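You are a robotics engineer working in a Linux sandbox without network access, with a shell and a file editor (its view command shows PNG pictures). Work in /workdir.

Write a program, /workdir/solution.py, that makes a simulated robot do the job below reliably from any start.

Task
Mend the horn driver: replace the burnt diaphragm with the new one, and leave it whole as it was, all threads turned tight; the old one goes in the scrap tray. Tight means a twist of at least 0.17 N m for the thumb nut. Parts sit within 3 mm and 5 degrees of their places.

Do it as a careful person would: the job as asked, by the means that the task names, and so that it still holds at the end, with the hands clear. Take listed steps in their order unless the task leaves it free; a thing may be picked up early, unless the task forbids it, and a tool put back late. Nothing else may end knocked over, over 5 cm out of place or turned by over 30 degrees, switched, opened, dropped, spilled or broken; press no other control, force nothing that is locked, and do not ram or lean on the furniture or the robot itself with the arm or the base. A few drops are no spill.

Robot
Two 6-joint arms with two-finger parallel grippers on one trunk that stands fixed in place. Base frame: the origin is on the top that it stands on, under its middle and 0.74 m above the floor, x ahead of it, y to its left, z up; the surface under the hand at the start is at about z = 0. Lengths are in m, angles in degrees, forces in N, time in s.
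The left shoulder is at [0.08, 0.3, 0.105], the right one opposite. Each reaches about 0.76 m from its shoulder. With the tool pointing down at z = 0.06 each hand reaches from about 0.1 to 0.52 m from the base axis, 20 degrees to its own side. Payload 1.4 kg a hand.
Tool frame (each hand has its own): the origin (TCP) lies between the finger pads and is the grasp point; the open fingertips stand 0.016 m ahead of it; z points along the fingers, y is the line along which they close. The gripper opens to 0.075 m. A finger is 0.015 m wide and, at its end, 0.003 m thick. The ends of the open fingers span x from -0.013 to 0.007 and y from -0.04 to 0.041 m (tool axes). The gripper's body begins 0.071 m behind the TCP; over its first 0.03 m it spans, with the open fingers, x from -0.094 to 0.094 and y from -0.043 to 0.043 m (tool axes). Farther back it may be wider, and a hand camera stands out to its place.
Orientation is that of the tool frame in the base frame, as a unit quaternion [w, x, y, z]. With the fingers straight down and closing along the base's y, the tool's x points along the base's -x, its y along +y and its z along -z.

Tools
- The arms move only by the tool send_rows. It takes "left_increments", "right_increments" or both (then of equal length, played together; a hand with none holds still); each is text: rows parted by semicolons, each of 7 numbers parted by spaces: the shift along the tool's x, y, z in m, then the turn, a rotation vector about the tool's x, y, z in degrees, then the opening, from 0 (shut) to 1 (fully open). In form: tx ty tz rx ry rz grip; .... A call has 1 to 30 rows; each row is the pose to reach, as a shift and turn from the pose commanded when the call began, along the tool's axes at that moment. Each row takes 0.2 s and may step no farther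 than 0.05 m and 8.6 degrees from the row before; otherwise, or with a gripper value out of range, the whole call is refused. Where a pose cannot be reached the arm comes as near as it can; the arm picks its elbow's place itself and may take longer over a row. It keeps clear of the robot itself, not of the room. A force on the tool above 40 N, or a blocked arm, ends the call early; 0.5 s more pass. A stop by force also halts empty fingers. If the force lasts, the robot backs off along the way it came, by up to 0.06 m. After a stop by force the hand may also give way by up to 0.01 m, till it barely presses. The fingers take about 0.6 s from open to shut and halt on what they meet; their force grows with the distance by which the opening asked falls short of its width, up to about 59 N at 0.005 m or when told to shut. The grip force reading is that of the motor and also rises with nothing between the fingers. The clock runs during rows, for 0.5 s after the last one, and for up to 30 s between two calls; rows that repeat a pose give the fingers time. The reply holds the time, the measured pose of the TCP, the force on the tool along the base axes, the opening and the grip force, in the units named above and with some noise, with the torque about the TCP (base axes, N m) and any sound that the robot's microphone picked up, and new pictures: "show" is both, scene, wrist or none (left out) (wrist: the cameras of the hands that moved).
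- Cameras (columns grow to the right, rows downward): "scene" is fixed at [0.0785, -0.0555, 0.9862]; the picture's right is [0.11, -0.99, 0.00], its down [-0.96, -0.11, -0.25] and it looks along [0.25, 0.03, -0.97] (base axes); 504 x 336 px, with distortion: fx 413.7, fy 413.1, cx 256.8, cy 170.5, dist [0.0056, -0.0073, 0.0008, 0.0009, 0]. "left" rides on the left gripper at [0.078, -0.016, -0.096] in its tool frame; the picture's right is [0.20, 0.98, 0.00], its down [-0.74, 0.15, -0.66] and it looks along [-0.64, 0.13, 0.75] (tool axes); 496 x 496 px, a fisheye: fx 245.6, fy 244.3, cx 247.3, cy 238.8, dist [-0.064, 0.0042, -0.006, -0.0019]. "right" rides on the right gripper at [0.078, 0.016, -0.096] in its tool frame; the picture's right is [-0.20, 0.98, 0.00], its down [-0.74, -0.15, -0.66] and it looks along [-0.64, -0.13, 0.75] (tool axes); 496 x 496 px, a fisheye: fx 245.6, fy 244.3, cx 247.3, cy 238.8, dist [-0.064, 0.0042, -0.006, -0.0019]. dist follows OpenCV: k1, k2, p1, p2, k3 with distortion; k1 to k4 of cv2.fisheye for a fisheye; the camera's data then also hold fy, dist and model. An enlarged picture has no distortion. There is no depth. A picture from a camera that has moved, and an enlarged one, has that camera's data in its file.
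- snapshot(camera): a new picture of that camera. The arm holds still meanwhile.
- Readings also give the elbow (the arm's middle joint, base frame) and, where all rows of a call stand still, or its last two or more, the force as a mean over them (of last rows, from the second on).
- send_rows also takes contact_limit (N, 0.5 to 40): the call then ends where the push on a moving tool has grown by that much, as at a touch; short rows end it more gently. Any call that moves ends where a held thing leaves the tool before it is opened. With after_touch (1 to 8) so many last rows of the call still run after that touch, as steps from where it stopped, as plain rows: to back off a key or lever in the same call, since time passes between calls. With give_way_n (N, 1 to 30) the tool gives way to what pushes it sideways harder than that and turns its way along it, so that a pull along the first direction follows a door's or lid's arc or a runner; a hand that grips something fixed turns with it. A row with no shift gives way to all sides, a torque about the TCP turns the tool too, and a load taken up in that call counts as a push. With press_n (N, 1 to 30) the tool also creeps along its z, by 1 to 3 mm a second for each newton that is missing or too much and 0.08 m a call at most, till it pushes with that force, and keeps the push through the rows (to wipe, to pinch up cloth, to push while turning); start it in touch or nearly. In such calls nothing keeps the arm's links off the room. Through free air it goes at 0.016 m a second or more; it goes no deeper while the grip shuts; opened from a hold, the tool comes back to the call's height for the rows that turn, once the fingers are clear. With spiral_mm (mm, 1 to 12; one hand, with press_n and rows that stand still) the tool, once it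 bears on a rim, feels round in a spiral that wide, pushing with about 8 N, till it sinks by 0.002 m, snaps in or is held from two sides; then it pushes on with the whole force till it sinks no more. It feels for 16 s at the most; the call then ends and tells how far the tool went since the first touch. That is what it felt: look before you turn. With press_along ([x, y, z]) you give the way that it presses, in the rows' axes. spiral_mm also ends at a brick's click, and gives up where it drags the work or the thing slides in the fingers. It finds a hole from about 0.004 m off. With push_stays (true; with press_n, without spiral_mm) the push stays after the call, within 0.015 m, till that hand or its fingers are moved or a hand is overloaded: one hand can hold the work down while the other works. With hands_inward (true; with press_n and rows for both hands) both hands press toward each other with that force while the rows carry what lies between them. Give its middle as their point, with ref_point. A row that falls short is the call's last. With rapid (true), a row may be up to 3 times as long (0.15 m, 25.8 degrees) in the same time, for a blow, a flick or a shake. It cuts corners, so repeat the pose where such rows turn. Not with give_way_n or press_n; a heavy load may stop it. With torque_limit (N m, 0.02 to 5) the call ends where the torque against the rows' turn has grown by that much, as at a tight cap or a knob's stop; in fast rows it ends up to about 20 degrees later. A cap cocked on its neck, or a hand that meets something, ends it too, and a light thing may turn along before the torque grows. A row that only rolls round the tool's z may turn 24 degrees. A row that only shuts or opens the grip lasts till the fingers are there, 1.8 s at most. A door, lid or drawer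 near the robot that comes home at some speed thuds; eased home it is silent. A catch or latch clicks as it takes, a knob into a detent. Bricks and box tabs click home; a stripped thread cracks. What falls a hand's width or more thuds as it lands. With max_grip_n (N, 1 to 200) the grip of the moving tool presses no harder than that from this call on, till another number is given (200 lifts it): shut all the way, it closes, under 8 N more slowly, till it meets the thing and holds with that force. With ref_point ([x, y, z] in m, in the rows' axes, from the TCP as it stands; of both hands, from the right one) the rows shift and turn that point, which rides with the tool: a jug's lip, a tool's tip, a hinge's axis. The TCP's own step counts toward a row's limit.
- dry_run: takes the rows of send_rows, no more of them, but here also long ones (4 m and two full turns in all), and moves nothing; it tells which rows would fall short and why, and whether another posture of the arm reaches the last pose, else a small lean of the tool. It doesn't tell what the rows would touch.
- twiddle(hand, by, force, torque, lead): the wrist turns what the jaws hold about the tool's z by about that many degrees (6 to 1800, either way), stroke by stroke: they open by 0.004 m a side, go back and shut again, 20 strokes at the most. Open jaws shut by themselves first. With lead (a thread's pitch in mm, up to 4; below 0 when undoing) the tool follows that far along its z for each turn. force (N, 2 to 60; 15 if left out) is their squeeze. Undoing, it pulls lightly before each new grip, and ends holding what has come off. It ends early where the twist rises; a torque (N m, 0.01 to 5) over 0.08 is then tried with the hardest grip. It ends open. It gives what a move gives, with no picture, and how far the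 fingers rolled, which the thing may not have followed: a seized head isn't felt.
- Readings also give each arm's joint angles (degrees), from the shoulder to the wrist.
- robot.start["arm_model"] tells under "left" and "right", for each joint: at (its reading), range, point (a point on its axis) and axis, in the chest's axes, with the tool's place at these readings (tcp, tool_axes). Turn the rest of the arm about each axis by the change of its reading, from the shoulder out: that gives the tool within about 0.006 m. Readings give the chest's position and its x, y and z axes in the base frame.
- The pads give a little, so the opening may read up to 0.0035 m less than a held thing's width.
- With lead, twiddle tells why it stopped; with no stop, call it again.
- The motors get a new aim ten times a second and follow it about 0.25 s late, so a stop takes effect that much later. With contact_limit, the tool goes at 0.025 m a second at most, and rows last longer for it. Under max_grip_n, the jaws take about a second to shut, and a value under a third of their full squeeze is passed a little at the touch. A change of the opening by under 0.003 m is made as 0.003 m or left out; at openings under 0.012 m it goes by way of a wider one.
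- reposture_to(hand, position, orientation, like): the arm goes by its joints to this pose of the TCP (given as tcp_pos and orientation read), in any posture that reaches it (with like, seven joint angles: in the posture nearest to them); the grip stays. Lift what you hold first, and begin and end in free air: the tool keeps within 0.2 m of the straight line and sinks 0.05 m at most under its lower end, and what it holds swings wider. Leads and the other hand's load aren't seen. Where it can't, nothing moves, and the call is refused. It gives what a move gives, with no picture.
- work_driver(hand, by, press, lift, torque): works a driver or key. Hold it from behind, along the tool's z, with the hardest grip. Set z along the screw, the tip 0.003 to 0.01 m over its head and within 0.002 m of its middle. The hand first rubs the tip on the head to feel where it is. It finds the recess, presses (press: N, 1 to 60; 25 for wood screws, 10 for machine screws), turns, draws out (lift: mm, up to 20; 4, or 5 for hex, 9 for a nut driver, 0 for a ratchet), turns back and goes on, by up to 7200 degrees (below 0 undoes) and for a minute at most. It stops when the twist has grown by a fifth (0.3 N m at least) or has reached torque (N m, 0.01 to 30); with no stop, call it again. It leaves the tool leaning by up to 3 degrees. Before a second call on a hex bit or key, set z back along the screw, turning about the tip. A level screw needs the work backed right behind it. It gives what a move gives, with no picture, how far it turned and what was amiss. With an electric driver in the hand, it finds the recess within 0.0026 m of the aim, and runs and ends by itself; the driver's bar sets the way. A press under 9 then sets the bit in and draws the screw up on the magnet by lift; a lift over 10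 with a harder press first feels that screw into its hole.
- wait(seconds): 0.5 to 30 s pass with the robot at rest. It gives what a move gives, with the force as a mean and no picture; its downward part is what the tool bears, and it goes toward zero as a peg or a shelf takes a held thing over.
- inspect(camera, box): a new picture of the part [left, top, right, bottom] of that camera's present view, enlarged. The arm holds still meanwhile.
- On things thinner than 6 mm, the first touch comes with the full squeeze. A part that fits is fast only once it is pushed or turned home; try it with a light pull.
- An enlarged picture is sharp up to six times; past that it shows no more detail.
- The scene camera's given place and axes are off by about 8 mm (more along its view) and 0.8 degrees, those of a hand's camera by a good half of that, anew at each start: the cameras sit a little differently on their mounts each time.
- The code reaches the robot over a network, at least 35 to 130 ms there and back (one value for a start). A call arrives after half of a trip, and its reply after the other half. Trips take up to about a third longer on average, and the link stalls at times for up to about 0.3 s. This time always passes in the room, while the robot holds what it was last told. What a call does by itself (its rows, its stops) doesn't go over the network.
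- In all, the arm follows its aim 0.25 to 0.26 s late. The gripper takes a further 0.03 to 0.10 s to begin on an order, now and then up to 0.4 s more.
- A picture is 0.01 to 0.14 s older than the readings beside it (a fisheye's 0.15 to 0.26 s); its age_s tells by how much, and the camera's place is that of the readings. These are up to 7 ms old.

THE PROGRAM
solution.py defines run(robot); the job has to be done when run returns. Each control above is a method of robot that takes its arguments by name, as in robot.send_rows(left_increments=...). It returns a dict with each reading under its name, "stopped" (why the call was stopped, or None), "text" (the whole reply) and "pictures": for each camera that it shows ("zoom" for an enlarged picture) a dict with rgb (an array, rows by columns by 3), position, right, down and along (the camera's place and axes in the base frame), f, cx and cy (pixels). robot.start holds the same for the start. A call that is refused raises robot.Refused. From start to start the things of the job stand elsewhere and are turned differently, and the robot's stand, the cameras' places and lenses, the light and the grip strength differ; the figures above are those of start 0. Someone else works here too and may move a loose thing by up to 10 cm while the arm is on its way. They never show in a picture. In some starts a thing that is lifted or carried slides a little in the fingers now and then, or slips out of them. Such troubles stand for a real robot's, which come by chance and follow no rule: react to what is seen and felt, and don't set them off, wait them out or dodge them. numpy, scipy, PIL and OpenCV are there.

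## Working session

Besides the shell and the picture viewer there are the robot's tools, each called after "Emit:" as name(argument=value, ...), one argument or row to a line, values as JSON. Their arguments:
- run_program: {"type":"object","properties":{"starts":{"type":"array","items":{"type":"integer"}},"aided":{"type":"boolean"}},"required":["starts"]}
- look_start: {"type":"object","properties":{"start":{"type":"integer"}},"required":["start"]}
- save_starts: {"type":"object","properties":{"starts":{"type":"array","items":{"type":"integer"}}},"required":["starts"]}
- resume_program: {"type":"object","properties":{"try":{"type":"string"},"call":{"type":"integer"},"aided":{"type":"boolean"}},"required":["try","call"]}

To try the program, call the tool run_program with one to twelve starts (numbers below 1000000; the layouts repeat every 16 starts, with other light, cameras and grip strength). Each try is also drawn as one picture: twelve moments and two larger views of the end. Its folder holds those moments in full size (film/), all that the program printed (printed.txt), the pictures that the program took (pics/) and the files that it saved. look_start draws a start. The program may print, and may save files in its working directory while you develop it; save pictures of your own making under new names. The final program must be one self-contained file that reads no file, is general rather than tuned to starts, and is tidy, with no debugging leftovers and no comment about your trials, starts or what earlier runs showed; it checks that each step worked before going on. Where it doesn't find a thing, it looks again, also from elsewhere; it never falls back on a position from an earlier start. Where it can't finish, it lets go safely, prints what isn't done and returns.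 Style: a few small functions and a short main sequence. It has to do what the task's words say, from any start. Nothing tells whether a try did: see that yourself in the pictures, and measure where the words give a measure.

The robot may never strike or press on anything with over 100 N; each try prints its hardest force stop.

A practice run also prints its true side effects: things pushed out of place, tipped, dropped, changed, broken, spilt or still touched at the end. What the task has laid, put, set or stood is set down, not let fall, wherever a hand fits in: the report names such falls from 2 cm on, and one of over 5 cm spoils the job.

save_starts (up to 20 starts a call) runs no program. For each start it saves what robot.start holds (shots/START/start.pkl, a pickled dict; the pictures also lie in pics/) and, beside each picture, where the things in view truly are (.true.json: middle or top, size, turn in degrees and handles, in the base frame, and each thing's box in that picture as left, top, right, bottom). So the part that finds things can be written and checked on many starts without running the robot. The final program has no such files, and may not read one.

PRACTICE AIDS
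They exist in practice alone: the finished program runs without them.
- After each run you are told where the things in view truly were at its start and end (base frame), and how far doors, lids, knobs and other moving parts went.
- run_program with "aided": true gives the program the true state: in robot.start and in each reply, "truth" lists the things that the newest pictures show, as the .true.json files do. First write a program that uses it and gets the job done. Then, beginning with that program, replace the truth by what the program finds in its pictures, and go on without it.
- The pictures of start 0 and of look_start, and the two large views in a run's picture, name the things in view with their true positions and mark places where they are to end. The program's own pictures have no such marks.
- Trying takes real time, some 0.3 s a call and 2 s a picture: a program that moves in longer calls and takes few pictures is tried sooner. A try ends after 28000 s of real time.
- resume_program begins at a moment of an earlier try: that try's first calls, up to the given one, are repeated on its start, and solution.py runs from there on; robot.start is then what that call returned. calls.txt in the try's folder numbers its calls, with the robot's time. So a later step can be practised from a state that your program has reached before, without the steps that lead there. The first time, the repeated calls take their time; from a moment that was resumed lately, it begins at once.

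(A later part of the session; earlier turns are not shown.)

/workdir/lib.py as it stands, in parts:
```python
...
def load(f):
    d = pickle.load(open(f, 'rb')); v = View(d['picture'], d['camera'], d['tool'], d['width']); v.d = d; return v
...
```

```bash
cd /workdir && cat src/dbg.py dev/common.py dev/res.py dev/e12.py dev/e14.py; ls dev runs
```

```text
import pickle, time
np.set_printoptions(precision=2, suppress=True, linewidth=170)
_n = [0]
def things(r, name): return [t for t in r.get('truth', []) if t['name'] == name]
def fmt(T): return '%s tilt(%.1f %.1f) yaw %.1f' % ((T[:3, 3] * 1000).round(1), *np.degrees(T[:2, 2] * np.sign(T[2, 2])), heading(T[:3, 0] * np.sign(T[2, 2])))
def log(h, tag=''):
    print(tag, h.side[0], 't%.0f' % h.reply['time_s'], fmt(h.pose), 'F', h.reading('wrist_force'), 'T', h.reading('wrist_torque'), 'w%.1f' % (h.width * 1000), h.reading('grasp_force'), h.reply['stopped'] or '')
def extra(h):
    print('   >>', ' | '.join(l for l in h.reply['text'].split('\n') if not l.startswith(('left_', 'right_', 'chest', 'time_s'))))
def keep(view, tag, **kw):
    _n[0] += 1
    pickle.dump(dict(picture=view.picture, camera=view.camera, tool=view.tool, width=view.width, **kw), open('%03d_%s.pkl' % (_n[0], tag), 'wb'))
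def overlay(view, items, k=1):
    im = cv2.resize((255 * (view.picture['rgb'] / 255.) ** 0.6).astype(np.uint8), None, fx=k, fy=k, interpolation=cv2.INTER_CUBIC)
    for (part, T), col in zip(items, [(0, 255, 0), (255, 0, 255), (0, 255, 255), (255, 255, 0)] * 3):
        P, D = view.edges(part, T)
        for u in view.pixels(T, P): cv2.circle(im, tuple(int(round(((v + .5) * k - .5) * 16)) for v in u), 9, col, -1, cv2.LINE_AA, 4)
    return im
def load(f):
    d = pickle.load(open(f, 'rb')); v = View(d['picture'], d['camera'], d['tool'], d['width']); v.d = d; return v
def tile(ims, cols, out='v/a.png', k=1):
    ims = [np.pad(i[:496 * 2, :], ((0, max(0, ims[0].shape[1] - i.shape[0])), (0, max(0, ims[0].shape[1] - i.shape[1])), (0, 0)))[:ims[0].shape[1], :ims[0].shape[1]] for i in ims]
    ims += [ims[0] * 0] * (-len(ims) % cols)
    cv2.imwrite(out, cv2.resize(np.vstack([np.hstack(ims[i:i + cols]) for i in range(0, len(ims), cols)])[:, :, ::-1], None, fx=k, fy=k, interpolation=cv2.INTER_AREA))
def hull(part, T):
    return apply(T, np.array([(x + r * np.cos(a), y + r * np.sin(a), z) for x, y, r, lo, hi, _ in part for z in (lo, hi) for a in np.arange(12) * np.pi / 6]))

class Counted:
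    def __init__(self, robot, n=0): self.robot, self.n, self.start, self.Refused = robot, n, robot.start, robot.Refused
    def __getattr__(self, name):
        def call(**kw):
            self.n += 1
            return getattr(self.robot, name)(**kw)
        return call
def _plain(o, seen):
    if isinstance(o, (Counted,)): return '@robot'
    if isinstance(o, dict): return {k: _plain(v, seen) for k, v in o.items()}
    if isinstance(o, (list, tuple)): return type(o)(_plain(v, seen) for v in o)
    if type(o).__name__ in ('Bench', 'Hand', 'Arm', 'Thing', 'View'):
        if id(o) in seen: return {'@ref': id(o)}
        seen.add(id(o)); return {'@cls': type(o).__name__, '@id': id(o), 'd': _plain(o.__dict__, seen)}
    return o
def _live(o, robot, made):
    if isinstance(o, str) and o == '@robot': return robot
    if isinstance(o, dict):
        if '@ref' in o: return made[o['@ref']]
        if '@cls' in o:
            x = made[o['@id']] = object.__new__(globals()[o['@cls']]); x.__dict__.update(_live(o['d'], robot, made)); return x
        return {k: _live(v, robot, made) for k, v in o.items()}
    if isinstance(o, (list, tuple)): return type(o)(_live(v, robot, made) for v in o)
    return o
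def checkpoint(bench, tag):
    pickle.dump((bench.robot.n, _plain(bench, set())), open('cp_%s.pkl' % tag, 'wb'))
    print('== CP', tag, 'call', bench.robot.n, 't%.0f' % max(h.reply['time_s'] for h in bench.hands))
def restore(robot, run, tag):
    n, d = pickle.load(open('/workdir/runs/%s/cp_%s.pkl' % (run, tag), 'rb'))
    return _live(d, Counted(robot, n), {})

def whole(nuts=(0, 1, 2)):
    return MAGNET + moved(COVER, z=PLATE) + sum((moved(ROUND_NUT, *STUDS[i], EAR) for i in nuts), [])
def fix(h, D, part, wide=False):
    v = h.look(hull(part, D), 40 if wide else 8)
    T, q = v.fit(part, [D], grid((20, .002), (20, .002), (4, .005)) if wide else grid((3, .002), (3, .002), (2, .002)), [.02] * 3 + [.1] * 3)
    before = h.pose
    h.learn(D @ inv(T) @ v.camera)
    e = untwist(inv(before) @ h.pose)
    print('  fix %.2f' % q, (h.pose - before)[:3, 3] * 1000, np.degrees(e[3:]))
    keep(v, 'fix', T=T)
def setup(robot, side='right'):
    t = things(robot.start, 'horn driver magnet')[0]
    D = shift(*t['centre'][:2], BOARD) @ spin(t['yaw'] + 90)
    h = Hand(robot, side)
    c = D[:3, 3]; b = h.arm.bearing(c)
    h.travel(downward(h.pose[:3, 3] * [1, 1, 0] + [-.08, 0, .155], 0))
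    h.travel(downward([*(c[:2] - .11 * np.array([np.cos(np.radians(b)), np.sin(np.radians(b))])), .155], b))
    print('cal', h.calibrate(), untwist(inv(h.given_mount) @ h.mount) * 1000)
    fix(h, D, whole(), True); fix(h, D, whole())
    return h, D

def arc(h, s, y0, y1, z0, z1, per=22):
    n = int(abs(y1 - y0) / per) + 1
    return [h.joints_for(downward(s + [0, 0, z], y))[0] for y, z in zip(np.linspace(y0, y1, n + 1)[1:], np.linspace(z0, z1, n + 1)[1:])]
def rel(h, s, tag):
    print(tag, 't%.0f' % h.reply['time_s'], (h.pose[:3, 3] - s) * 1000, 'tilt %.1f' % tilt(h.pose), 'F', h.reading('wrist_force'), 'T', h.reading('wrist_torque'), 'w%.1f' % (h.width * 1000), h.reading('grasp_force'), h.reply['stopped'] or '')

def resumed(robot, start, runs, D, side='right', opening=.018):
    import glob
    st = pickle.load(open('/workdir/shots/%d/start.pkl' % start, 'rb'))
    class R: pass
    r = R(); r.start = st
    h = Hand(r, side); h.robot = robot
    h.reply = robot.wait(seconds=.5); h.aim = h.joints; h.opening = opening
    vs = [load(f) for run in runs for f in sorted(glob.glob('/workdir/runs/%s/*_fix.pkl' % run))]
    h.mount = inv(vs[-1].tool) @ vs[-1].camera
    for v in vs: h.learn(v, D @ inv(v.d['T']) @ v.camera)
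    return h
FLIP = pose(np.diag([1., -1, -1]))
def nut_in_hand(h):
    N0 = h.pose @ shift(z=.022) @ FLIP
    v = h.look(hull(NUT, N0), 20)
    N, q = v.fit(NUT, [N0 @ spin(a) for a in range(0, 30, 5)], grid((6, .001), (6, .001), (4, .0015)), [.01] * 3 + [.05, .05, .5], step=.001)
    keep(v, 'nut', T=N)
    held = inv(v.tool) @ N
    print('nut %.2f' % q, fmt(N), 'in hand', held[:3, 3] * 1000, held[:3, 2])
    return held

PADS = .010
def grasp(point, yaw, lean):
    return downward(point, yaw) @ pose(rot([0, -np.radians(lean), 0])) @ shift(z=-PADS)
def raised(T, z): return shift(z=z) @ T
class Bench: pass
def rel(h, s, tag):
    print(tag, h.side[0], 't%.0f' % h.reply['time_s'], (apply(h.pose, [0, 0, PADS]) - s) * 1000, 'F', h.reading('wrist_force'), 'Tz %.2f' % h.reading('wrist_torque')[2], 'w%.1f' % (h.width * 1000), h.reading('grasp_force'), h.reply['stopped'] or '')
def lower(h, T, s):
    h.step(raised(T, .006)); h.settle(raised(T, .006))
    zs = [h.pose[2, 3]]
    for k in range(10):
        h.step(raised(h.goal, -.002), free=False); zs.append(h.pose[2, 3]); rel(h, s, '  dn')
        if len(zs) > 2 and zs[-3] - zs[-1] < .001: break
def unscrew(b, i, nuts, park):
    D = b.D; s = apply(D, [*STUDS[i], EAR + .012])
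    h = min(b.hands, key=lambda h: norm(s[:2] - h.arm.points[0, :2]))
    mid = h.arm.bearing(s)
    lean = next(l for l in range(0, 28, 4) if h.margin(grasp(s + [0, 0, .032], mid, l)) > 3)
    A = next(a for a in range(105, 20, -5) if min(h.margin(grasp(s + [0, 0, z], mid + k * a, lean)) for k in (-1, 1) for z in (0, .008)) > 2)
    print('nut', i, h.side, lean, A)
    def arc(a, c, z0, z1, per=22):
        n = int(abs(c - a) / per) + 1
        return [h.joints_for(grasp(s + [0, 0, z], mid + y, lean))[0] for y, z in zip(np.linspace(a, c, n + 1)[1:], np.linspace(z0, z1, n + 1)[1:])]
    h.grip(.038)
    G = grasp(s, mid, lean)
    h.travel(raised(G, .04)); fix(h, D, whole(nuts)); h.settle(raised(G, .028)); fix(h, D, whole(nuts))
    h.step(G); h.settle(G); rel(h, s, 'at')
    z, at, turned = 0, 0, 0
    while turned < 7.6 * 360:
        way = [h.aim] + arc(at, -A, z, z); h.play(way, [.036] * len(way), rapid=True)
        turned += 2 * A; z1 = min(.007, turned / 360000)
        way = [h.aim] + arc(-A, A, z, z1); h.play(way, [.018] * len(way), free=False, rapid=True); z, at = z1, A; rel(h, s, 'fw')
    way = [h.aim] + arc(at, 0, z, z); h.play(way, [.036] * len(way), rapid=True)
    fix(h, D, whole([k for k in nuts if k != i]))
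    h.settle(raised(G, .0062)); h.grip(.018); rel(h, s, 'grip')
    h.step(raised(h.goal, .008), free=False); rel(h, s, 'pull')
    h.step(raised(G, .032)); rel(h, s, 'up')
    p = np.array([*park, BOARD + .012]); P = grasp(p, h.arm.bearing(p), lean)
    print('margin', h.margin(raised(P, .095)))
    h.travel(raised(P, .095)); h.step(raised(P, .02)); lower(h, P, p)
    h.aim = h.joints; h.grip(.036); h.step(raised(P, .035))
    keep(h.look(hull(NUT, shift(*park, BOARD)), 40), 'parked')
    h.step(raised(P, .11))
    h.travel(h.home)
def run(robot):
    b = Bench(); b.robot = robot = Counted(robot)
    t = things(robot.start, 'horn driver magnet')[0]
    b.D = D = shift(*t['centre'][:2], BOARD) @ spin(t['yaw'] + 90)
    b.hands = [Hand(robot, s) for s in ('left', 'right')]
    c = D[:3, 3]
    for h in b.hands:
        h.home = downward([.28, h.arm.points[0, 1], .16], 0); h.travel(h.home)
    for h in b.hands:
        a = h.arm.bearing(c)
        h.travel(downward([*(c[:2] - .11 * np.array([np.cos(np.radians(a)), np.sin(np.radians(a))])), .155], a))
        print('cal', h.calibrate()); fix(h, D, whole(), True); fix(h, D, whole())
        h.travel(h.home)
    checkpoint(b, 'seen')
    unscrew(b, 0, (0, 1, 2), (.36, .12)); unscrew(b, 2, (1, 2), (.35, -.12)); unscrew(b, 1, (1,), (.29, .15))
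    checkpoint(b, 'nuts')
    h = b.hands[1]; s = apply(D, [0, 0, PLATE + .027]); mid = h.arm.bearing(s)
    lean = next(l for l in range(0, 28, 4) if h.margin(grasp(s + [0, 0, .05], mid, l)) > 3)
    G = grasp(s, mid, lean); h.grip(.072)
    h.travel(raised(G, .045)); fix(h, D, whole(())); h.settle(raised(G, .03)); fix(h, D, whole(()))
    h.step(G); h.settle(G); rel(h, s, 'at'); h.grip(.046); rel(h, s, 'grip')
    for k in range(10): h.step(raised(h.goal, .005), free=False); rel(h, s, 'lift')
    keep(h.look(), 'cover'); checkpoint(b, 'lifted')
    p = np.array([.205, -.16, BOARD + .027]); P = grasp(p, h.arm.bearing(p), lean)
    h.travel(raised(P, .09)); h.step(raised(P, .02)); lower(h, P, p)
    h.aim = h.joints; h.grip(.072); h.step(raised(P, .04)); keep(h.look(), 'cover'); h.step(raised(P, .1))
    checkpoint(b, 'open')
    for dy in (-70, 0, 70):
        for back, z in ((.04, .125), (.0, .105)):
            a = np.radians(mid + dy)
            h.travel(grasp([c[0] - back * np.cos(a), c[1] - back * np.sin(a), z], mid + dy, 4))
            keep(h.look(hull(MAGNET, D), 8), 'all'); keep(h.look(hull([(0, 0, .034, PLATE, PLATE + .02, '')], D), 8), 'old')
    h.travel(h.home)
    checkpoint(b, 'end')
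    h = b.hands[0]; p = np.array([.147, .128, BOARD])
    for yaw in (-120, -60, 0):
        for back, z in ((.04, .08), (.0, .06)):
            a = np.radians(yaw)
            h.travel(grasp([p[0] - back * np.cos(a), p[1] - back * np.sin(a), z], yaw, 0))
            keep(h.look(hull([(0, 0, .036, 0, .02, '')], shift(*p)), 12), 'new')
    h.travel(h.home)

PADS = .010
def grasp(point, yaw, lean):
    return downward(point, yaw) @ pose(rot([0, -np.radians(lean), 0])) @ shift(z=-PADS)
def raised(T, z): return shift(z=z) @ T
class Bench: pass
def rel(h, s, tag):
    print(tag, h.side[0], 't%.0f' % h.reply['time_s'], (apply(h.pose, [0, 0, PADS]) - s) * 1000, 'F', h.reading('wrist_force'), 'Tz %.2f' % h.reading('wrist_torque')[2], 'w%.1f' % (h.width * 1000), h.reading('grasp_force'), h.reply['stopped'] or '')
def lower(h, T, s):
    h.step(raised(T, .006)); h.settle(raised(T, .006))
    zs = [h.pose[2, 3]]
    for k in range(10):
        h.step(raised(h.goal, -.002), free=False); zs.append(h.pose[2, 3]); rel(h, s, '  dn')
        if len(zs) > 2 and zs[-3] - zs[-1] < .001: break
PINS = [(x, y, .003, PLATE, .0745, 'sb') for x, y in STUDS] + [(x, y, .002, .0745, .076, 't') for x, y in STUDS]
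RING = [(0, 0, .029, 0, .012, 'tbs'), (0, 0, .0205, .011, .012, 't')]
def run(robot):
    b = restore(robot, '019_start0', 'open'); D = b.D; c = D[:3, 3]; h = b.hands[1]
    s = apply(D, [0, 0, PLATE + .009]); mid = 65
    part = MAGNET + PINS + moved(RING, z=PLATE)
    G = grasp(s, mid, 0)
    h.travel(raised(G, .045)); fix(h, D, part); h.settle(raised(G, .02)); fix(h, D, part)
    h.step(G); h.settle(G); rel(h, s, 'at'); h.grip(0, max_grip_n=15); rel(h, s, 'grip'); extra(h)
    for k in range(7): h.step(raised(h.goal, .003), free=False); rel(h, s, 'lift')
    h.step(raised(G, .04)); keep(h.look(hull(part, D), 8), 'held')
    p = np.array([.33, -.245, .016 + .009]); P = grasp(p, 0, 0)
    h.travel(raised(P, .085)); keep(h.look(), 'held'); h.step(raised(P, .02)); lower(h, P, p)
    h.aim = h.joints; h.grip(.072); h.step(raised(P, .04)); keep(h.look(), 'held'); h.step(raised(P, .1))
    mid = 50
    for dy in (-70, 0, 70):
        for back, z in ((.04, .115), (.0, .09)):
            a = np.radians(mid + dy)
            h.travel(grasp([c[0] - back * np.cos(a), c[1] - back * np.sin(a), z + .01], mid + dy, 4))
            keep(h.look(hull(MAGNET, D), 8), 'all'); keep(h.look(hull([(0, 0, .03, PLATE, PLATE + .01, '')], D), 8), 'old')
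    h.travel(h.home)
    checkpoint(b, 'bare')
dev:
base.py
common.py
e1.py
e10.py
e11.py
e12.py
e13.py
e14.py
e2.py
e3.py
e4.py
e5.py
e6.py
e7.py
e8.py
e9.py
kin.py
res.py
vis.py

runs:
002_start0
003_start0
004_start0
005_start0
007_start0
008_start0
008_start10
008_start5
009_start0
010_start0
011_start0
012_start0
013_start0
014_start0
015_start0
016_start0
017_start0
018_start0
018_start5
019_start0
020_start0
```

```bash
cd /workdir && cat runs/019_start0/printed.txt | cut -c1-170 | head -150; python3 -c "
import json
for t in json.load(open('shots/0/pics/000_scene.true.json')) if isinstance(json.load(open('shots/0/pics/000_scene.true.json')),list) else [json.load(open('shots/0/pics/000_scene.true.json'))]: print(t)
"
```

```text
cal 0.9568365812301636
  fix 0.74 [ 5.57 19.81  0.98] [ 0.03  5.97 -1.51]
  fix 0.71 [-0.01 -0.3  -0.49] [-0.01 -0.07 -0.03]
cal 0.9910714030265808
  fix 0.72 [-5.5  10.46 -1.11] [ 1.77 -2.95  0.08]
  fix 0.70 [ 0.09  0.15 -0.26] [ 0.04 -0.01  0.04]
== CP seen call 14 t21
nut 0 left 4 105
  fix 0.83 [-3.9  -3.35  2.36] [ 0.24 -0.17  0.12]
  fix 0.82 [ 1.93  0.04 -0.36] [ 0.2   0.05 -0.18]
at l t36 [0.03 0.86 0.43] F [-2.7  3.3 -1.5] Tz 0.02 w38.0 0.0 
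fw l t41 [-1.71  1.1  -0.96] F [ 0.8 -1.5  0.7] Tz -0.03 w22.5 56.2 
fw l t47 [-0.94  2.31  0.84] F [ 1.  -0.7  1.2] Tz -0.02 w23.5 57.1 
fw l t53 [-1.42  2.2   1.36] F [-1.5  2.9  0.5] Tz -0.09 w23.5 57.2 
fw l t59 [-1.71  1.53  1.6 ] F [ 2.2 -1.6  0.1] Tz -0.05 w22.5 58.5 
fw l t65 [-0.87  2.29  2.33] F [-2.3  0.5  0.6] Tz -0.05 w23.7 57.2 
fw l t71 [-1.75  1.27  3.01] F [ 0.4 -0.7 -0.2] Tz -0.03 w23.3 56.7 
fw l t77 [-1.74  1.7   2.89] F [ 2.  -2.4  0.1] Tz -0.10 w22.5 56.5 
fw l t83 [-1.72  1.46  4.25] F [ 1.5 -2.1  1.4] Tz -0.08 w23.5 57.2 
fw l t89 [-1.15  2.17  3.84] F [ 3.3 -2.9  1. ] Tz -0.04 w23.7 58.5 
fw l t96 [-1.62  1.67  5.84] F [ 0.4 -1.3  1. ] Tz -0.08 w22.1 56.6 
fw l t102 [-0.57  2.46  6.58] F [ 2.4 -3.4  0.3] Tz 0.00 w23.5 57.7 
fw l t108 [-0.05  2.8   6.46] F [ 0.6 -0.2  0.2] Tz 0.00 w23.7 58.1 
fw l t114 [-0.78  2.02  7.27] F [ 1.6 -1.9  1.8] Tz -0.03 w22.3 56.0 
fw l t121 [-0.8   1.75  7.39] F [ 1.3 -1.6  1.1] Tz -0.02 w23.3 57.5 
  fix 0.75 [-1.56 -0.03  1.09] [0.04 0.47 0.05]
grip l t129 [-0.64  1.06  5.84] F [-0.4 -0.1  0.4] Tz 0.00 w22.5 57.1 
pull l t130 [ 0.16  1.29 12.45] F [-3.3  3.1 -2.6] Tz 0.01 w22.5 57.4 
up l t131 [-0.1  -0.16 31.24] F [ 0.7 -0.3 -0.5] Tz -0.01 w22.5 57.4 
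margin 16.855683520713598
  dn l t137 [-0.9  -0.08  2.43] F [-2.4  0.4 -0.8] Tz -0.05 w22.5 57.5 
  dn l t138 [-0.24 -0.25  0.99] F [ 0.4 -1.2 -0.9] Tz -0.02 w22.5 57.6 
  dn l t139 [-0.55  0.08 -0.95] F [-0.9  0.8 -0.2] Tz 0.02 w22.5 57.4 
  dn l t140 [-0.46  0.09 -1.25] F [0.4 0.5 3.2] Tz 0.03 w22.5 57.4 
  dn l t140 [-0.19  0.37 -1.45] F [-0.1 -0.1  5.5] Tz -0.02 w22.5 57.7 
nut 2 right 0 105
  fix 0.72 [ 0.78 -0.7  -0.91] [-0.05 -0.25 -0.02]
  fix 0.72 [ 0.67 -0.95  0.01] [0.1  0.03 0.15]
at r t163 [ 0.65  0.08 -0.52] F [-1.  -2.1 -0.9] Tz -0.02 w38.0 0.0 
fw r t169 [-0.43  0.18  3.23] F [ 0.7 -0.9  0.6] Tz -0.04 w22.1 53.4 
fw r t175 [ 1.16 -0.3   2.86] F [2.  2.1 2.4] Tz -0.02 w23.5 57.5 
fw r t181 [-0.9   0.75  3.33] F [ 0.3 -0.4  0.7] Tz 0.02 w23.5 57.6 
fw r t188 [ 1.34 -0.64  4.95] F [2.2 2.  2.2] Tz -0.06 w22.3 58.0 
fw r t194 [-0.66  0.39  3.73] F [1.4 0.3 0.1] Tz -0.04 w23.5 57.4 
fw r t200 [-0.17  0.02  4.37] F [ 0.2 -0.6  0.5] Tz -0.05 w23.7 58.0 
fw r t207 [ 1.28 -0.49  6.5 ] F [0.8 0.7 0.7] Tz -0.05 w22.3 57.2 
fw r t213 [ 0.   -0.    6.07] F [1.8 0.7 0.7] Tz -0.03 w23.5 57.1 
fw r t219 [ 1.39 -0.59  7.54] F [1.  1.  2.4] Tz -0.04 w23.5 57.7 
fw r t225 [-0.53  0.1   7.88] F [1.6 1.1 1.7] Tz -0.01 w22.1 46.1 
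fw r t231 [ 0.96 -0.42  8.2 ] F [0.7 2.6 0.5] Tz -0.05 w23.5 57.9 
fw r t237 [-0.13  0.16  9.19] F [1.9 1.4 1.3] Tz -0.04 w23.5 57.9 
fw r t243 [ 1.09 -0.52 10.19] F [0.2 0.5 3. ] Tz -0.05 w22.5 57.0 
fw r t250 [-0.52  0.5   8.73] F [ 0.8  1.7 -0.3] Tz -0.03 w23.5 57.7 
  fix 0.68 [-0.33 -0.79  0.16] [-0.14  0.04 -0.03]
grip r t254 [-0.53 -0.49  6.68] F [-1.4 -0.5  0.1] Tz 0.00 w22.5 57.2 
pull r t255 [-0.62 -0.71 13.45] F [-1.8 -2.5 -1.1] Tz 0.01 w22.5 57.2 
up r t256 [-0.38 -1.19 29.96] F [-0.7 -1.  -0.9] Tz -0.01 w22.5 57.6 
margin 1.436800272992656
  dn r t262 [-0.52 -0.38  3.03] F [-0.3  0.6  0.1] Tz 0.00 w22.5 57.3 
  dn r t263 [-0.27 -0.03  0.85] F [ 0.2 -0.4  0.8] Tz -0.04 w22.5 57.2 
  dn r t264 [ 0.15 -0.02 -0.65] F [-0.5  0.3  2.1] Tz -0.04 w22.5 57.5 
  dn r t265 [ 0.27 -0.   -0.73] F [1.3 0.3 4.3] Tz 0.01 w22.5 57.6 
  dn r t266 [ 0.25 -0.01 -0.75] F [2.2 1.  6. ] Tz -0.02 w22.5 57.6 
nut 1 left 0 105
  fix 0.73 [ 0.17  0.34 -1.88] [-0.14 -0.05  0.14]
  fix 0.73 [ 0.79  1.08 -0.32] [ 0.06  0.16 -0.14]
at l t288 [ 0.02 -0.7   0.15] F [-1.8  1.6 -0.4] Tz -0.03 w36.5 0.1 
fw l t293 [-3.92  0.66 -0.8 ] F [ 0.  -1.1 -0.5] Tz -0.09 w22.5 56.6 
fw l t299 [-2.72  2.41 -0.94] F [-1.1 -0.9 -0.2] Tz -0.08 w23.5 57.4 
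fw l t305 [-3.62  0.6   1.13] F [-2.1  0.1  0. ] Tz -0.02 w23.5 58.0 
fw l t312 [-3.36  1.66  0.48] F [-0.5 -0.8 -0.8] Tz -0.01 w22.5 57.8 
fw l t318 [-4.15  0.36  2.31] F [-0.6 -0.3 -0.6] Tz -0.07 w23.5 57.3 
fw l t324 [-3.72  0.67  2.88] F [ 1.  -0.4  0.6] Tz -0.05 w23.3 57.3 
fw l t331 [-2.73  1.98  2.72] F [-0.3 -0.7  0.6] Tz -0.04 w22.5 57.6 
fw l t337 [-3.88  0.26  4.14] F [ 0.1 -0.1  2.6] Tz -0.04 w23.5 57.8 
fw l t343 [-3.03  1.78  3.53] F [-1.3 -0.9 -0.4] Tz 0.01 w23.5 56.8 
fw l t349 [-3.65 -0.18  5.57] F [ 0.8 -1.6 -0.3] Tz -0.04 w22.5 57.3 
fw l t355 [-2.24  1.77  5.08] F [ 1.1 -0.4  0.6] Tz -0.03 w23.7 58.2 
fw l t362 [-3.22  0.56  6.68] F [ 0.  -2.3  0.4] Tz -0.01 w23.5 57.9 
fw l t368 [-3.29  0.59  5.95] F [ 1.2 -0.7  0.6] Tz 0.01 w22.3 57.7 
fw l t374 [-2.1   1.89  5.81] F [0.4 0.1 0.1] Tz 0.01 w23.5 58.0 
  fix 0.53 [ 2.02  0.54 -0.02] [ 0.62 -0.55  0.44]
grip l t380 [0.93 0.18 5.71] F [0.2 0.1 1.2] Tz 0.03 w22.3 57.0 
pull l t380 [ 1.14  0.11 12.91] F [-0.9  2.4 -0.9] Tz 0.02 w22.3 58.1 
up l t382 [ 1.5  -0.12 29.59] F [-0.9  1.  -1.7] Tz 0.01 w22.3 57.2 
margin 15.713532021951849
  dn l t390 [ 1.9  -1.08  4.62] F [ 0.2  0.  -0.2] Tz -0.01 w22.3 57.3 
  dn l t391 [ 1.   -0.51  2.35] F [ 0.4 -0.5 -0.5] Tz -0.06 w22.3 56.7 
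  dn l t392 [ 1.92 -1.    0.35] F [ 0.2 -0.9  0.1] Tz 0.02 w22.3 57.8 
  dn l t392 [ 1.25 -0.76 -1.62] F [ 0.6 -1.4 -0.1] Tz 0.02 w22.3 57.6 
  dn l t393 [ 1.62 -0.59 -2.02] F [ 0.5 -0.8  4.5] Tz 0.01 w22.3 57.3 
  dn l t394 [ 1.71 -0.68 -2.22] F [-0.2  0.2  5.8] Tz 0.01 w22.3 57.0 
== CP nuts call 209 t402
  fix 0.69 [ 0.5   2.14 -0.88] [0.34 0.82 0.01]
  fix 0.64 [ 0.66 -0.93  0.02] [-0.02  0.03  0.09]
at r t416 [ 0.96 -0.32  0.44] F [1.3 1.5 1. ] Tz -0.01 w72.5 0.2 
grip r t418 [ 0.54 -0.11  0.11] F [0.9 0.6 1. ] Tz -0.04 w50.4 48.0 
lift r t418 [ 0.81 -0.05  0.86] F [ 0.7  1.4 -2.1] Tz 0.02 w50.4 47.8 
lift r t419 [ 0.59 -0.68  3.73] F [ 0.2  0.3 -3.2] Tz 0.01 w50.4 48.0 
lift r t420 [ 0.16 -0.07  8.93] F [-0.5 -1.3 -3.7] Tz 0.01 w50.4 47.3 
lift r t421 [ 0.34  0.03 15.02] F [-0.5 -2.1 -2.8] Tz 0.03 w50.4 47.4 
lift r t422 [ 0.41 -0.4  20.19] F [-2.1 -1.8 -4. ] Tz -0.02 w50.4 47.6 
lift r t422 [ 0.41  0.35 25.73] F [ 0.6  1.  -1.5] Tz 0.05 w50.4 47.5 
lift r t423 [-0.12 -0.69 30.29] F [-2.3 -3.  -3.8] Tz 0.01 w50.4 47.6 
lift r t424 [ 0.86  0.3  35.88] F [-0.7 -1.1 -4.8] Tz 0.02 w50.4 47.3 
lift r t425 [ 0.55 -0.1  40.28] F [-0.5 -2.3 -3.8] Tz -0.02 w50.4 47.5 
lift r t425 [ 0.33 -0.1  45.67] F [-0.7 -1.4 -3.7] Tz 0.00 w50.4 47.5 
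== CP lifted call 236 t426
  dn r t436 [-0.25  0.4   5.88] F [-0.5  0.4 -2.6] Tz -0.02 w50.4 47.5 
  dn r t437 [-0.23 -0.23  3.38] F [-0.9 -0.5 -1.9] Tz -0.04 w50.4 47.7 
  dn r t437 [-0.22 -0.02  0.98] F [-0.2 -0.2 -2.3] Tz 0.00 w50.4 47.6 
  dn r t438 [-0.   -0.55 -0.42] F [-1.3  1.1  0.9] Tz 0.00 w50.4 47.9 
  dn r t439 [-0.11 -0.34 -0.52] F [-0.9  1.   3.5] Tz -0.03 w50.4 48.1 
  dn r t440 [-0.11 -0.34 -0.52] F [-1.4  0.1  4.6] Tz -0.07 w50.4 47.6 
== CP open call 253 t446
== CP end call 278 t472
{'time_s': 0.0, 'things': [{'name': 'horn driver magnet', 'centre': [0.3, 0.004, 0.05], 'size': [0.144, 0.144, 0.076], 'yaw': -85.0, 'tilt': 0, 'foot_top_z': [0.012, 0.088], 'box': [209, 152, 270, 213]}, {'name': 'new diaphragm', 'centre': [0.147, 0.128, 0.023], 'size': [0.058, 0.058, 0.021], 'yaw': 25.0, 'tilt': 0, 'foot_top_z': [0.012, 0.033], 'box': [167, 229, 193, 254]}, {'name': 'back cover', 'centre': [0.309, 0.005, 0.078], 'size': [0.121, 0.119, 0.04], 'yaw': -85.0, 'tilt': 0, 'foot_top_z': [0.058, 0.098], 'box': [214, 157, 265, 201]}, {'name': 'thumb nut', 'centre': [0.358, 0.009, 0.086], 'size': [0.025, 0.025, 0.02], 'yaw': -85.0, 'tilt': 0, 'foot_top_z': [0.076, 0.096], 'box': [235, 147, 245, 159]}, {'name': 'thumb nut', 'centre': [0.267, 0.052, 0.086], 'size': [0.025, 0.025, 0.02], 'yaw': -85.0, 'tilt': 0, 'foot_top_z': [0.076, 0.096], 'box': [211, 183, 222, 195]}, {'name': 'thumb nut', 'centre': [0.276, -0.048, 0.086], 'size': [0.025, 0.025, 0.02], 'yaw': -85.0, 'tilt': 0, 'foot_top_z': [0.076, 0.096], 'box': [255, 184, 267, 196]}, {'name': 'scrap', 'top': [0.33, -0.245, 0.016], 'size': [0.114, 0.094], 'yaw': -90.0}, {'name': 'orange band t-shirt', 'centre': [0.394, 0.395, 0.039], 'corners': [[0.329, 0.468, 0.002], [0.282, 0.32, 0.01], [0.488, 0.37, 0.002], [0.478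, 0.473, 0.021]], 'top_z': 0.139, 'own_corners': [[0.396, 0.325, 0.001], [0.362, 0.404, 0.002], [0.491, 0.406, 0.001], [0.324, 0.337, 0.001]], 'lies_open': 0.17, 'neck': [0.452, 0.468, 0.009], 'box': [70, 91, 124, 179]}, {'name': 'scrap tray', 'centre': [0.33, -0.245, 0.025], 'size': [0.12, 0.1, 0.025], 'yaw': -90.0, 'tilt': 0, 'foot_top_z': [0.012, 0.037], 'box': [317, 159, 370, 206]}, {'name': 'yellow patch lead', 'centre': [0.391, -0.395, 0.003], 'corners': [[0.292, -0.381, 0.007], [0.292, -0.409, 0.007], [0.48, -0.405, 0.002], [0.482, -0.383, 0.002]], 'top_z': 0.007, 'box': [394, 151, 398, 197]}, {'name': 'yellow patch plug', 'centre': [0.257, -0.381, 0.007], 'size': [0.014, 0.014, 0.074], 'yaw': -101.0, 'tilt': 90, 'foot_top_z': [0.0, 0.014]}, {'name': 'green patch lead', 'centre': [0.391, -0.46, 0.003], 'corners': [[0.292, -0.446, 0.007], [0.292, -0.474, 0.007], [0.482, -0.472, 0.002], [0.481, -0.449, 0.002]], 'top_z': 0.007}, {'name': 'yellow patch plug', 'centre': [0.257, -0.409, 0.007], 'size': [0.014, 0.014, 0.074], 'yaw': -167.0, 'tilt': 90, 'foot_top_z': [0.0, 0.014]}, {'name': 'green patch plug', 'centre': [0.257, -0.446, 0.007], 'size': [0.014, 0.014, 0.074], 'yaw': -127.0, 'tilt': 90, 'foot_top_z': [0.0, 0.014]}, {'name': 'green patch plug', 'centre': [0.257, -0.474, 0.007], 'size': [0.014, 0.014, 0.074], 'yaw': -100.0, 'tilt': 90, 'foot_top_z': [0.0, 0.014]}, {'name': 'horn driver leaflet', 'centre': [0.599, -0.14, 0.133], 'size': [0.42, 0.193, 0.265], 'yaw': -101.0, 'tilt': 0, 'foot_top_z': [0.0, 0.265], 'box': [221, -1, 431, 136]}]}
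```

View /workdir/start0/pics/000_scene.png

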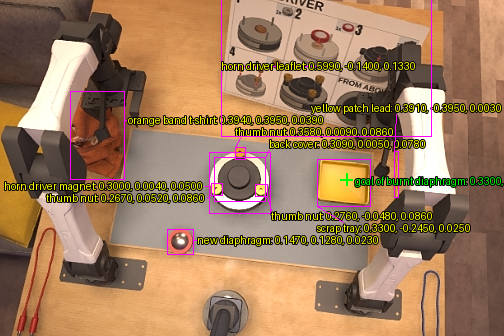

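```bash
cd /workdir && ls runs/019_start0 runs/020_start0 runs/018_start5 runs/008_start10; cat t13.py mont.py; cat dev/e11.py dev/e10.py dev/e13.py | head -150
```

```text
runs/008_start10:
calls.txt
film
film.png
pics
printed.txt
rec.npy
solution.py

runs/018_start5:
calls.txt
film
film.png
pics
printed.txt
solution.py

runs/019_start0:
001_fix.pkl
002_fix.pkl
003_fix.pkl
004_fix.pkl
005_fix.pkl
006_fix.pkl
007_fix.pkl
008_parked.pkl
009_fix.pkl
010_fix.pkl
011_fix.pkl
012_parked.pkl
013_fix.pkl
014_fix.pkl
015_fix.pkl
016_parked.pkl
017_fix.pkl
018_fix.pkl
019_cover.pkl
020_cover.pkl
021_all.pkl
022_old.pkl
023_all.pkl
024_old.pkl
025_all.pkl
026_old.pkl
027_all.pkl
028_old.pkl
029_all.pkl
030_old.pkl
031_all.pkl
032_old.pkl
033_new.pkl
034_new.pkl
035_new.pkl
036_new.pkl
037_new.pkl
038_new.pkl
calls.txt
cp_end.pkl
cp_lifted.pkl
cp_nuts.pkl
cp_open.pkl
cp_seen.pkl
film
film.png
pics
printed.txt
solution.py

runs/020_start0:
001_fix.pkl
002_fix.pkl
003_held.pkl
004_held.pkl
005_held.pkl
006_all.pkl
007_old.pkl
008_all.pkl
009_old.pkl
010_all.pkl
011_old.pkl
012_all.pkl
013_old.pkl
014_all.pkl
015_old.pkl
016_all.pkl
017_old.pkl
calls.txt
cp_bare.pkl
film
film.png
pics
printed.txt
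solution.py
from lib import *
import glob,sys
fs=[f for p in sys.argv[3:] for f in sorted(glob.glob(p))]
tile([overlay(load(f),[]) for f in fs],int(sys.argv[1]),k=float(sys.argv[2]))
import sys
from PIL import Image
def mont(files, out, cols=3, scale=1.0):
    ims=[Image.open(f).convert('RGB') for f in files]
    if scale!=1: ims=[i.resize((int(i.width*scale),int(i.height*scale)),Image.LANCZOS) for i in ims]
    w=max(i.width for i in ims);h=max(i.height for i in ims)
    rows=(len(ims)+cols-1)//cols
    M=Image.new('RGB',(w*cols,h*rows))
    for k,i in enumerate(ims): M.paste(i,((k%cols)*w,(k//cols)*h))
    M.save(out)
if __name__=='__main__':
    mont(sys.argv[4:],sys.argv[1],int(sys.argv[2]),float(sys.argv[3]))

def run(robot):
    D = shift(.3, .004, BOARD) @ spin(5)
    st = pickle.load(open('/workdir/shots/0/start.pkl', 'rb'))
    class R: pass
    r = R(); r.start = st
    h = Hand(r, 'right'); h.robot = robot
    h.reply = dict(right_tcp_pos=[.2791, -.0576, .1196], right_orientation=[.013, .974, -.225, -.025])
    v = load('/workdir/runs/011_start0/001_fix.pkl'); h.mount = inv(v.tool) @ v.camera
    h.learn(D @ inv(v.d['T']) @ v.camera)
    h.reply = robot.wait(seconds=.5); h.aim = h.joints; h.opening = .018
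    s = apply(D, [*STUDS[2], EAR]); yaw = h.arm.bearing(s); y0, y1 = yaw - 105, yaw + 105
    h.grip(.036)
    def arc(a, b, z0, z1, per=22):
        n = int(abs(b - a) / per) + 1
        return [h.joints_for(downward(s + [0, 0, z], y))[0] for y, z in zip(np.linspace(a, b, n + 1)[1:], np.linspace(z0, z1, n + 1)[1:])]
    def rel(tag): print(tag, 't%.0f' % h.reply['time_s'], (h.pose[:3, 3] - s) * 1000, 'yaw %.1f/%.1f' % (heading(-h.goal[:3, 0]), heading(-h.pose[:3, 0])), 'F', h.reading('wrist_force'), 'Tz %.2f' % h.reading('wrist_torque')[2], 'w%.1f' % (h.width * 1000), h.reading('grasp_force'), h.reply['stopped'] or '')
    h.step(shift(z=.02) @ h.goal)
    for y in (y0, yaw, y1):
        h.travel(downward(s + [0, 0, .045], y)); fix(h, D, whole((0, 1))); fix(h, D, whole((0, 1)))
    z = .025
    h.step(downward(s + [0, 0, z], y1)); h.settle(downward(s + [0, 0, z], y1))
    for i in range(14):
        way = [h.aim] + arc(y1, y0, z, z - .0006, 22 if i < 5 else 8)
        h.play(way, [.018] * len(way), free=False, rapid=i < 5, torque_limit=.15); z -= .0006; rel('%d fw' % i)
        if h.reply['stopped']: extra(h); break
        way = [h.aim] + arc(y0, y1, z, z)
        h.play(way, [.036] * len(way), rapid=True)
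    for i in range(30):
        h.step(h.goal @ spin(1.5), free=False); rel('tight')
        if 'sound' in h.reply['text'] or abs(h.reading('wrist_torque')[2]) > 1.2: extra(h); break

def run(robot):
    D = shift(.3, .004, BOARD) @ spin(5)
    h = resumed(robot, 0, ['009_start0'], D)
    print('given', untwist(h.given_mount) * 1000)
    for k in range(6):
        r = robot.snapshot(camera='right')
        print([k for k in r if k.startswith('right')][:3])
        if 'right_tcp_pos' in r: h.reply = r
        p = r['pictures']['right']
        M = inv(h.read_pose) @ camera_pose(p)
        e = untwist(M @ inv(h.given_mount))
        print(h.reading('tcp_pos') * 1000, h.reading('orientation') * 1000, e[:3] * 1000, np.degrees(e[3:]))
        a = h.true(h.read_pose); b = h.true(camera_pose(p) @ inv(h.given_mount))
        print('  ', fmt(a), fmt(b))
        h.step(shift(z=.004) @ h.goal @ spin(30 if k else 0))

def run(robot):
    t = things(robot.start, 'horn driver magnet')[0]
    D = shift(*t['centre'][:2], BOARD) @ spin(t['yaw'] + 90)
    hands = [Hand(robot, s) for s in ('left', 'right')]
    c = D[:3, 3]
    for h in hands:
        h.home = downward([.28, h.arm.points[0, 1], .16], 0); h.travel(h.home)
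    for h in hands:
        a = h.arm.bearing(c)
        h.travel(downward([*(c[:2] - .11 * np.array([np.cos(np.radians(a)), np.sin(np.radians(a))])), .155], a))
        h.calibrate()
        for wide in (1, 0):
            v = h.look(hull(whole(), D), 40 if wide else 8)
            T, q = v.fit(whole(), [D], grid((20, .002), (20, .002), (4, .005)) if wide else grid((3, .002), (3, .002), (2, .002)), [.02] * 3 + [.1] * 3)
            h.learn(D @ inv(T) @ v.camera)
        q0 = h.aim.copy()
        def dev():
            v = h.look(hull(whole(), D), 8)
            T, q = v.fit(whole(), [D], grid((3, .002), (3, .002), (2, .002)), [.02] * 3 + [.1] * 3)
            return h.joints_for(D @ inv(T) @ v.tool)[0] - h.joints, h.joints - q0
        for j in range(6):
            out = []
            for sign in (1, -1):
                e = np.eye(6)[j] * sign
                h.play([q0 + e * 1.5, q0 + e * 3, q0 + e * 3, q0 + e * 2, q0 + e, q0]); out.append(dev())
            print(h.side, j, 'link-motor diff', out[0][0] - out[1][0], 'motor', out[0][1][j].round(2), out[1][1][j].round(2))
        h.travel(h.home)
```

```bash
cd /workdir && python3 t13.py 4 0.6 'runs/019_start0/0[2-3][0-9]_[cn]*.pkl' 'runs/019_start0/02[12]_*.pkl' 'runs/020_start0/00[3-7]*.pkl' 'runs/019_start0/008*.pkl' && ls v | head -50
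```

```text
T004.pkl
a.png
b.png
```

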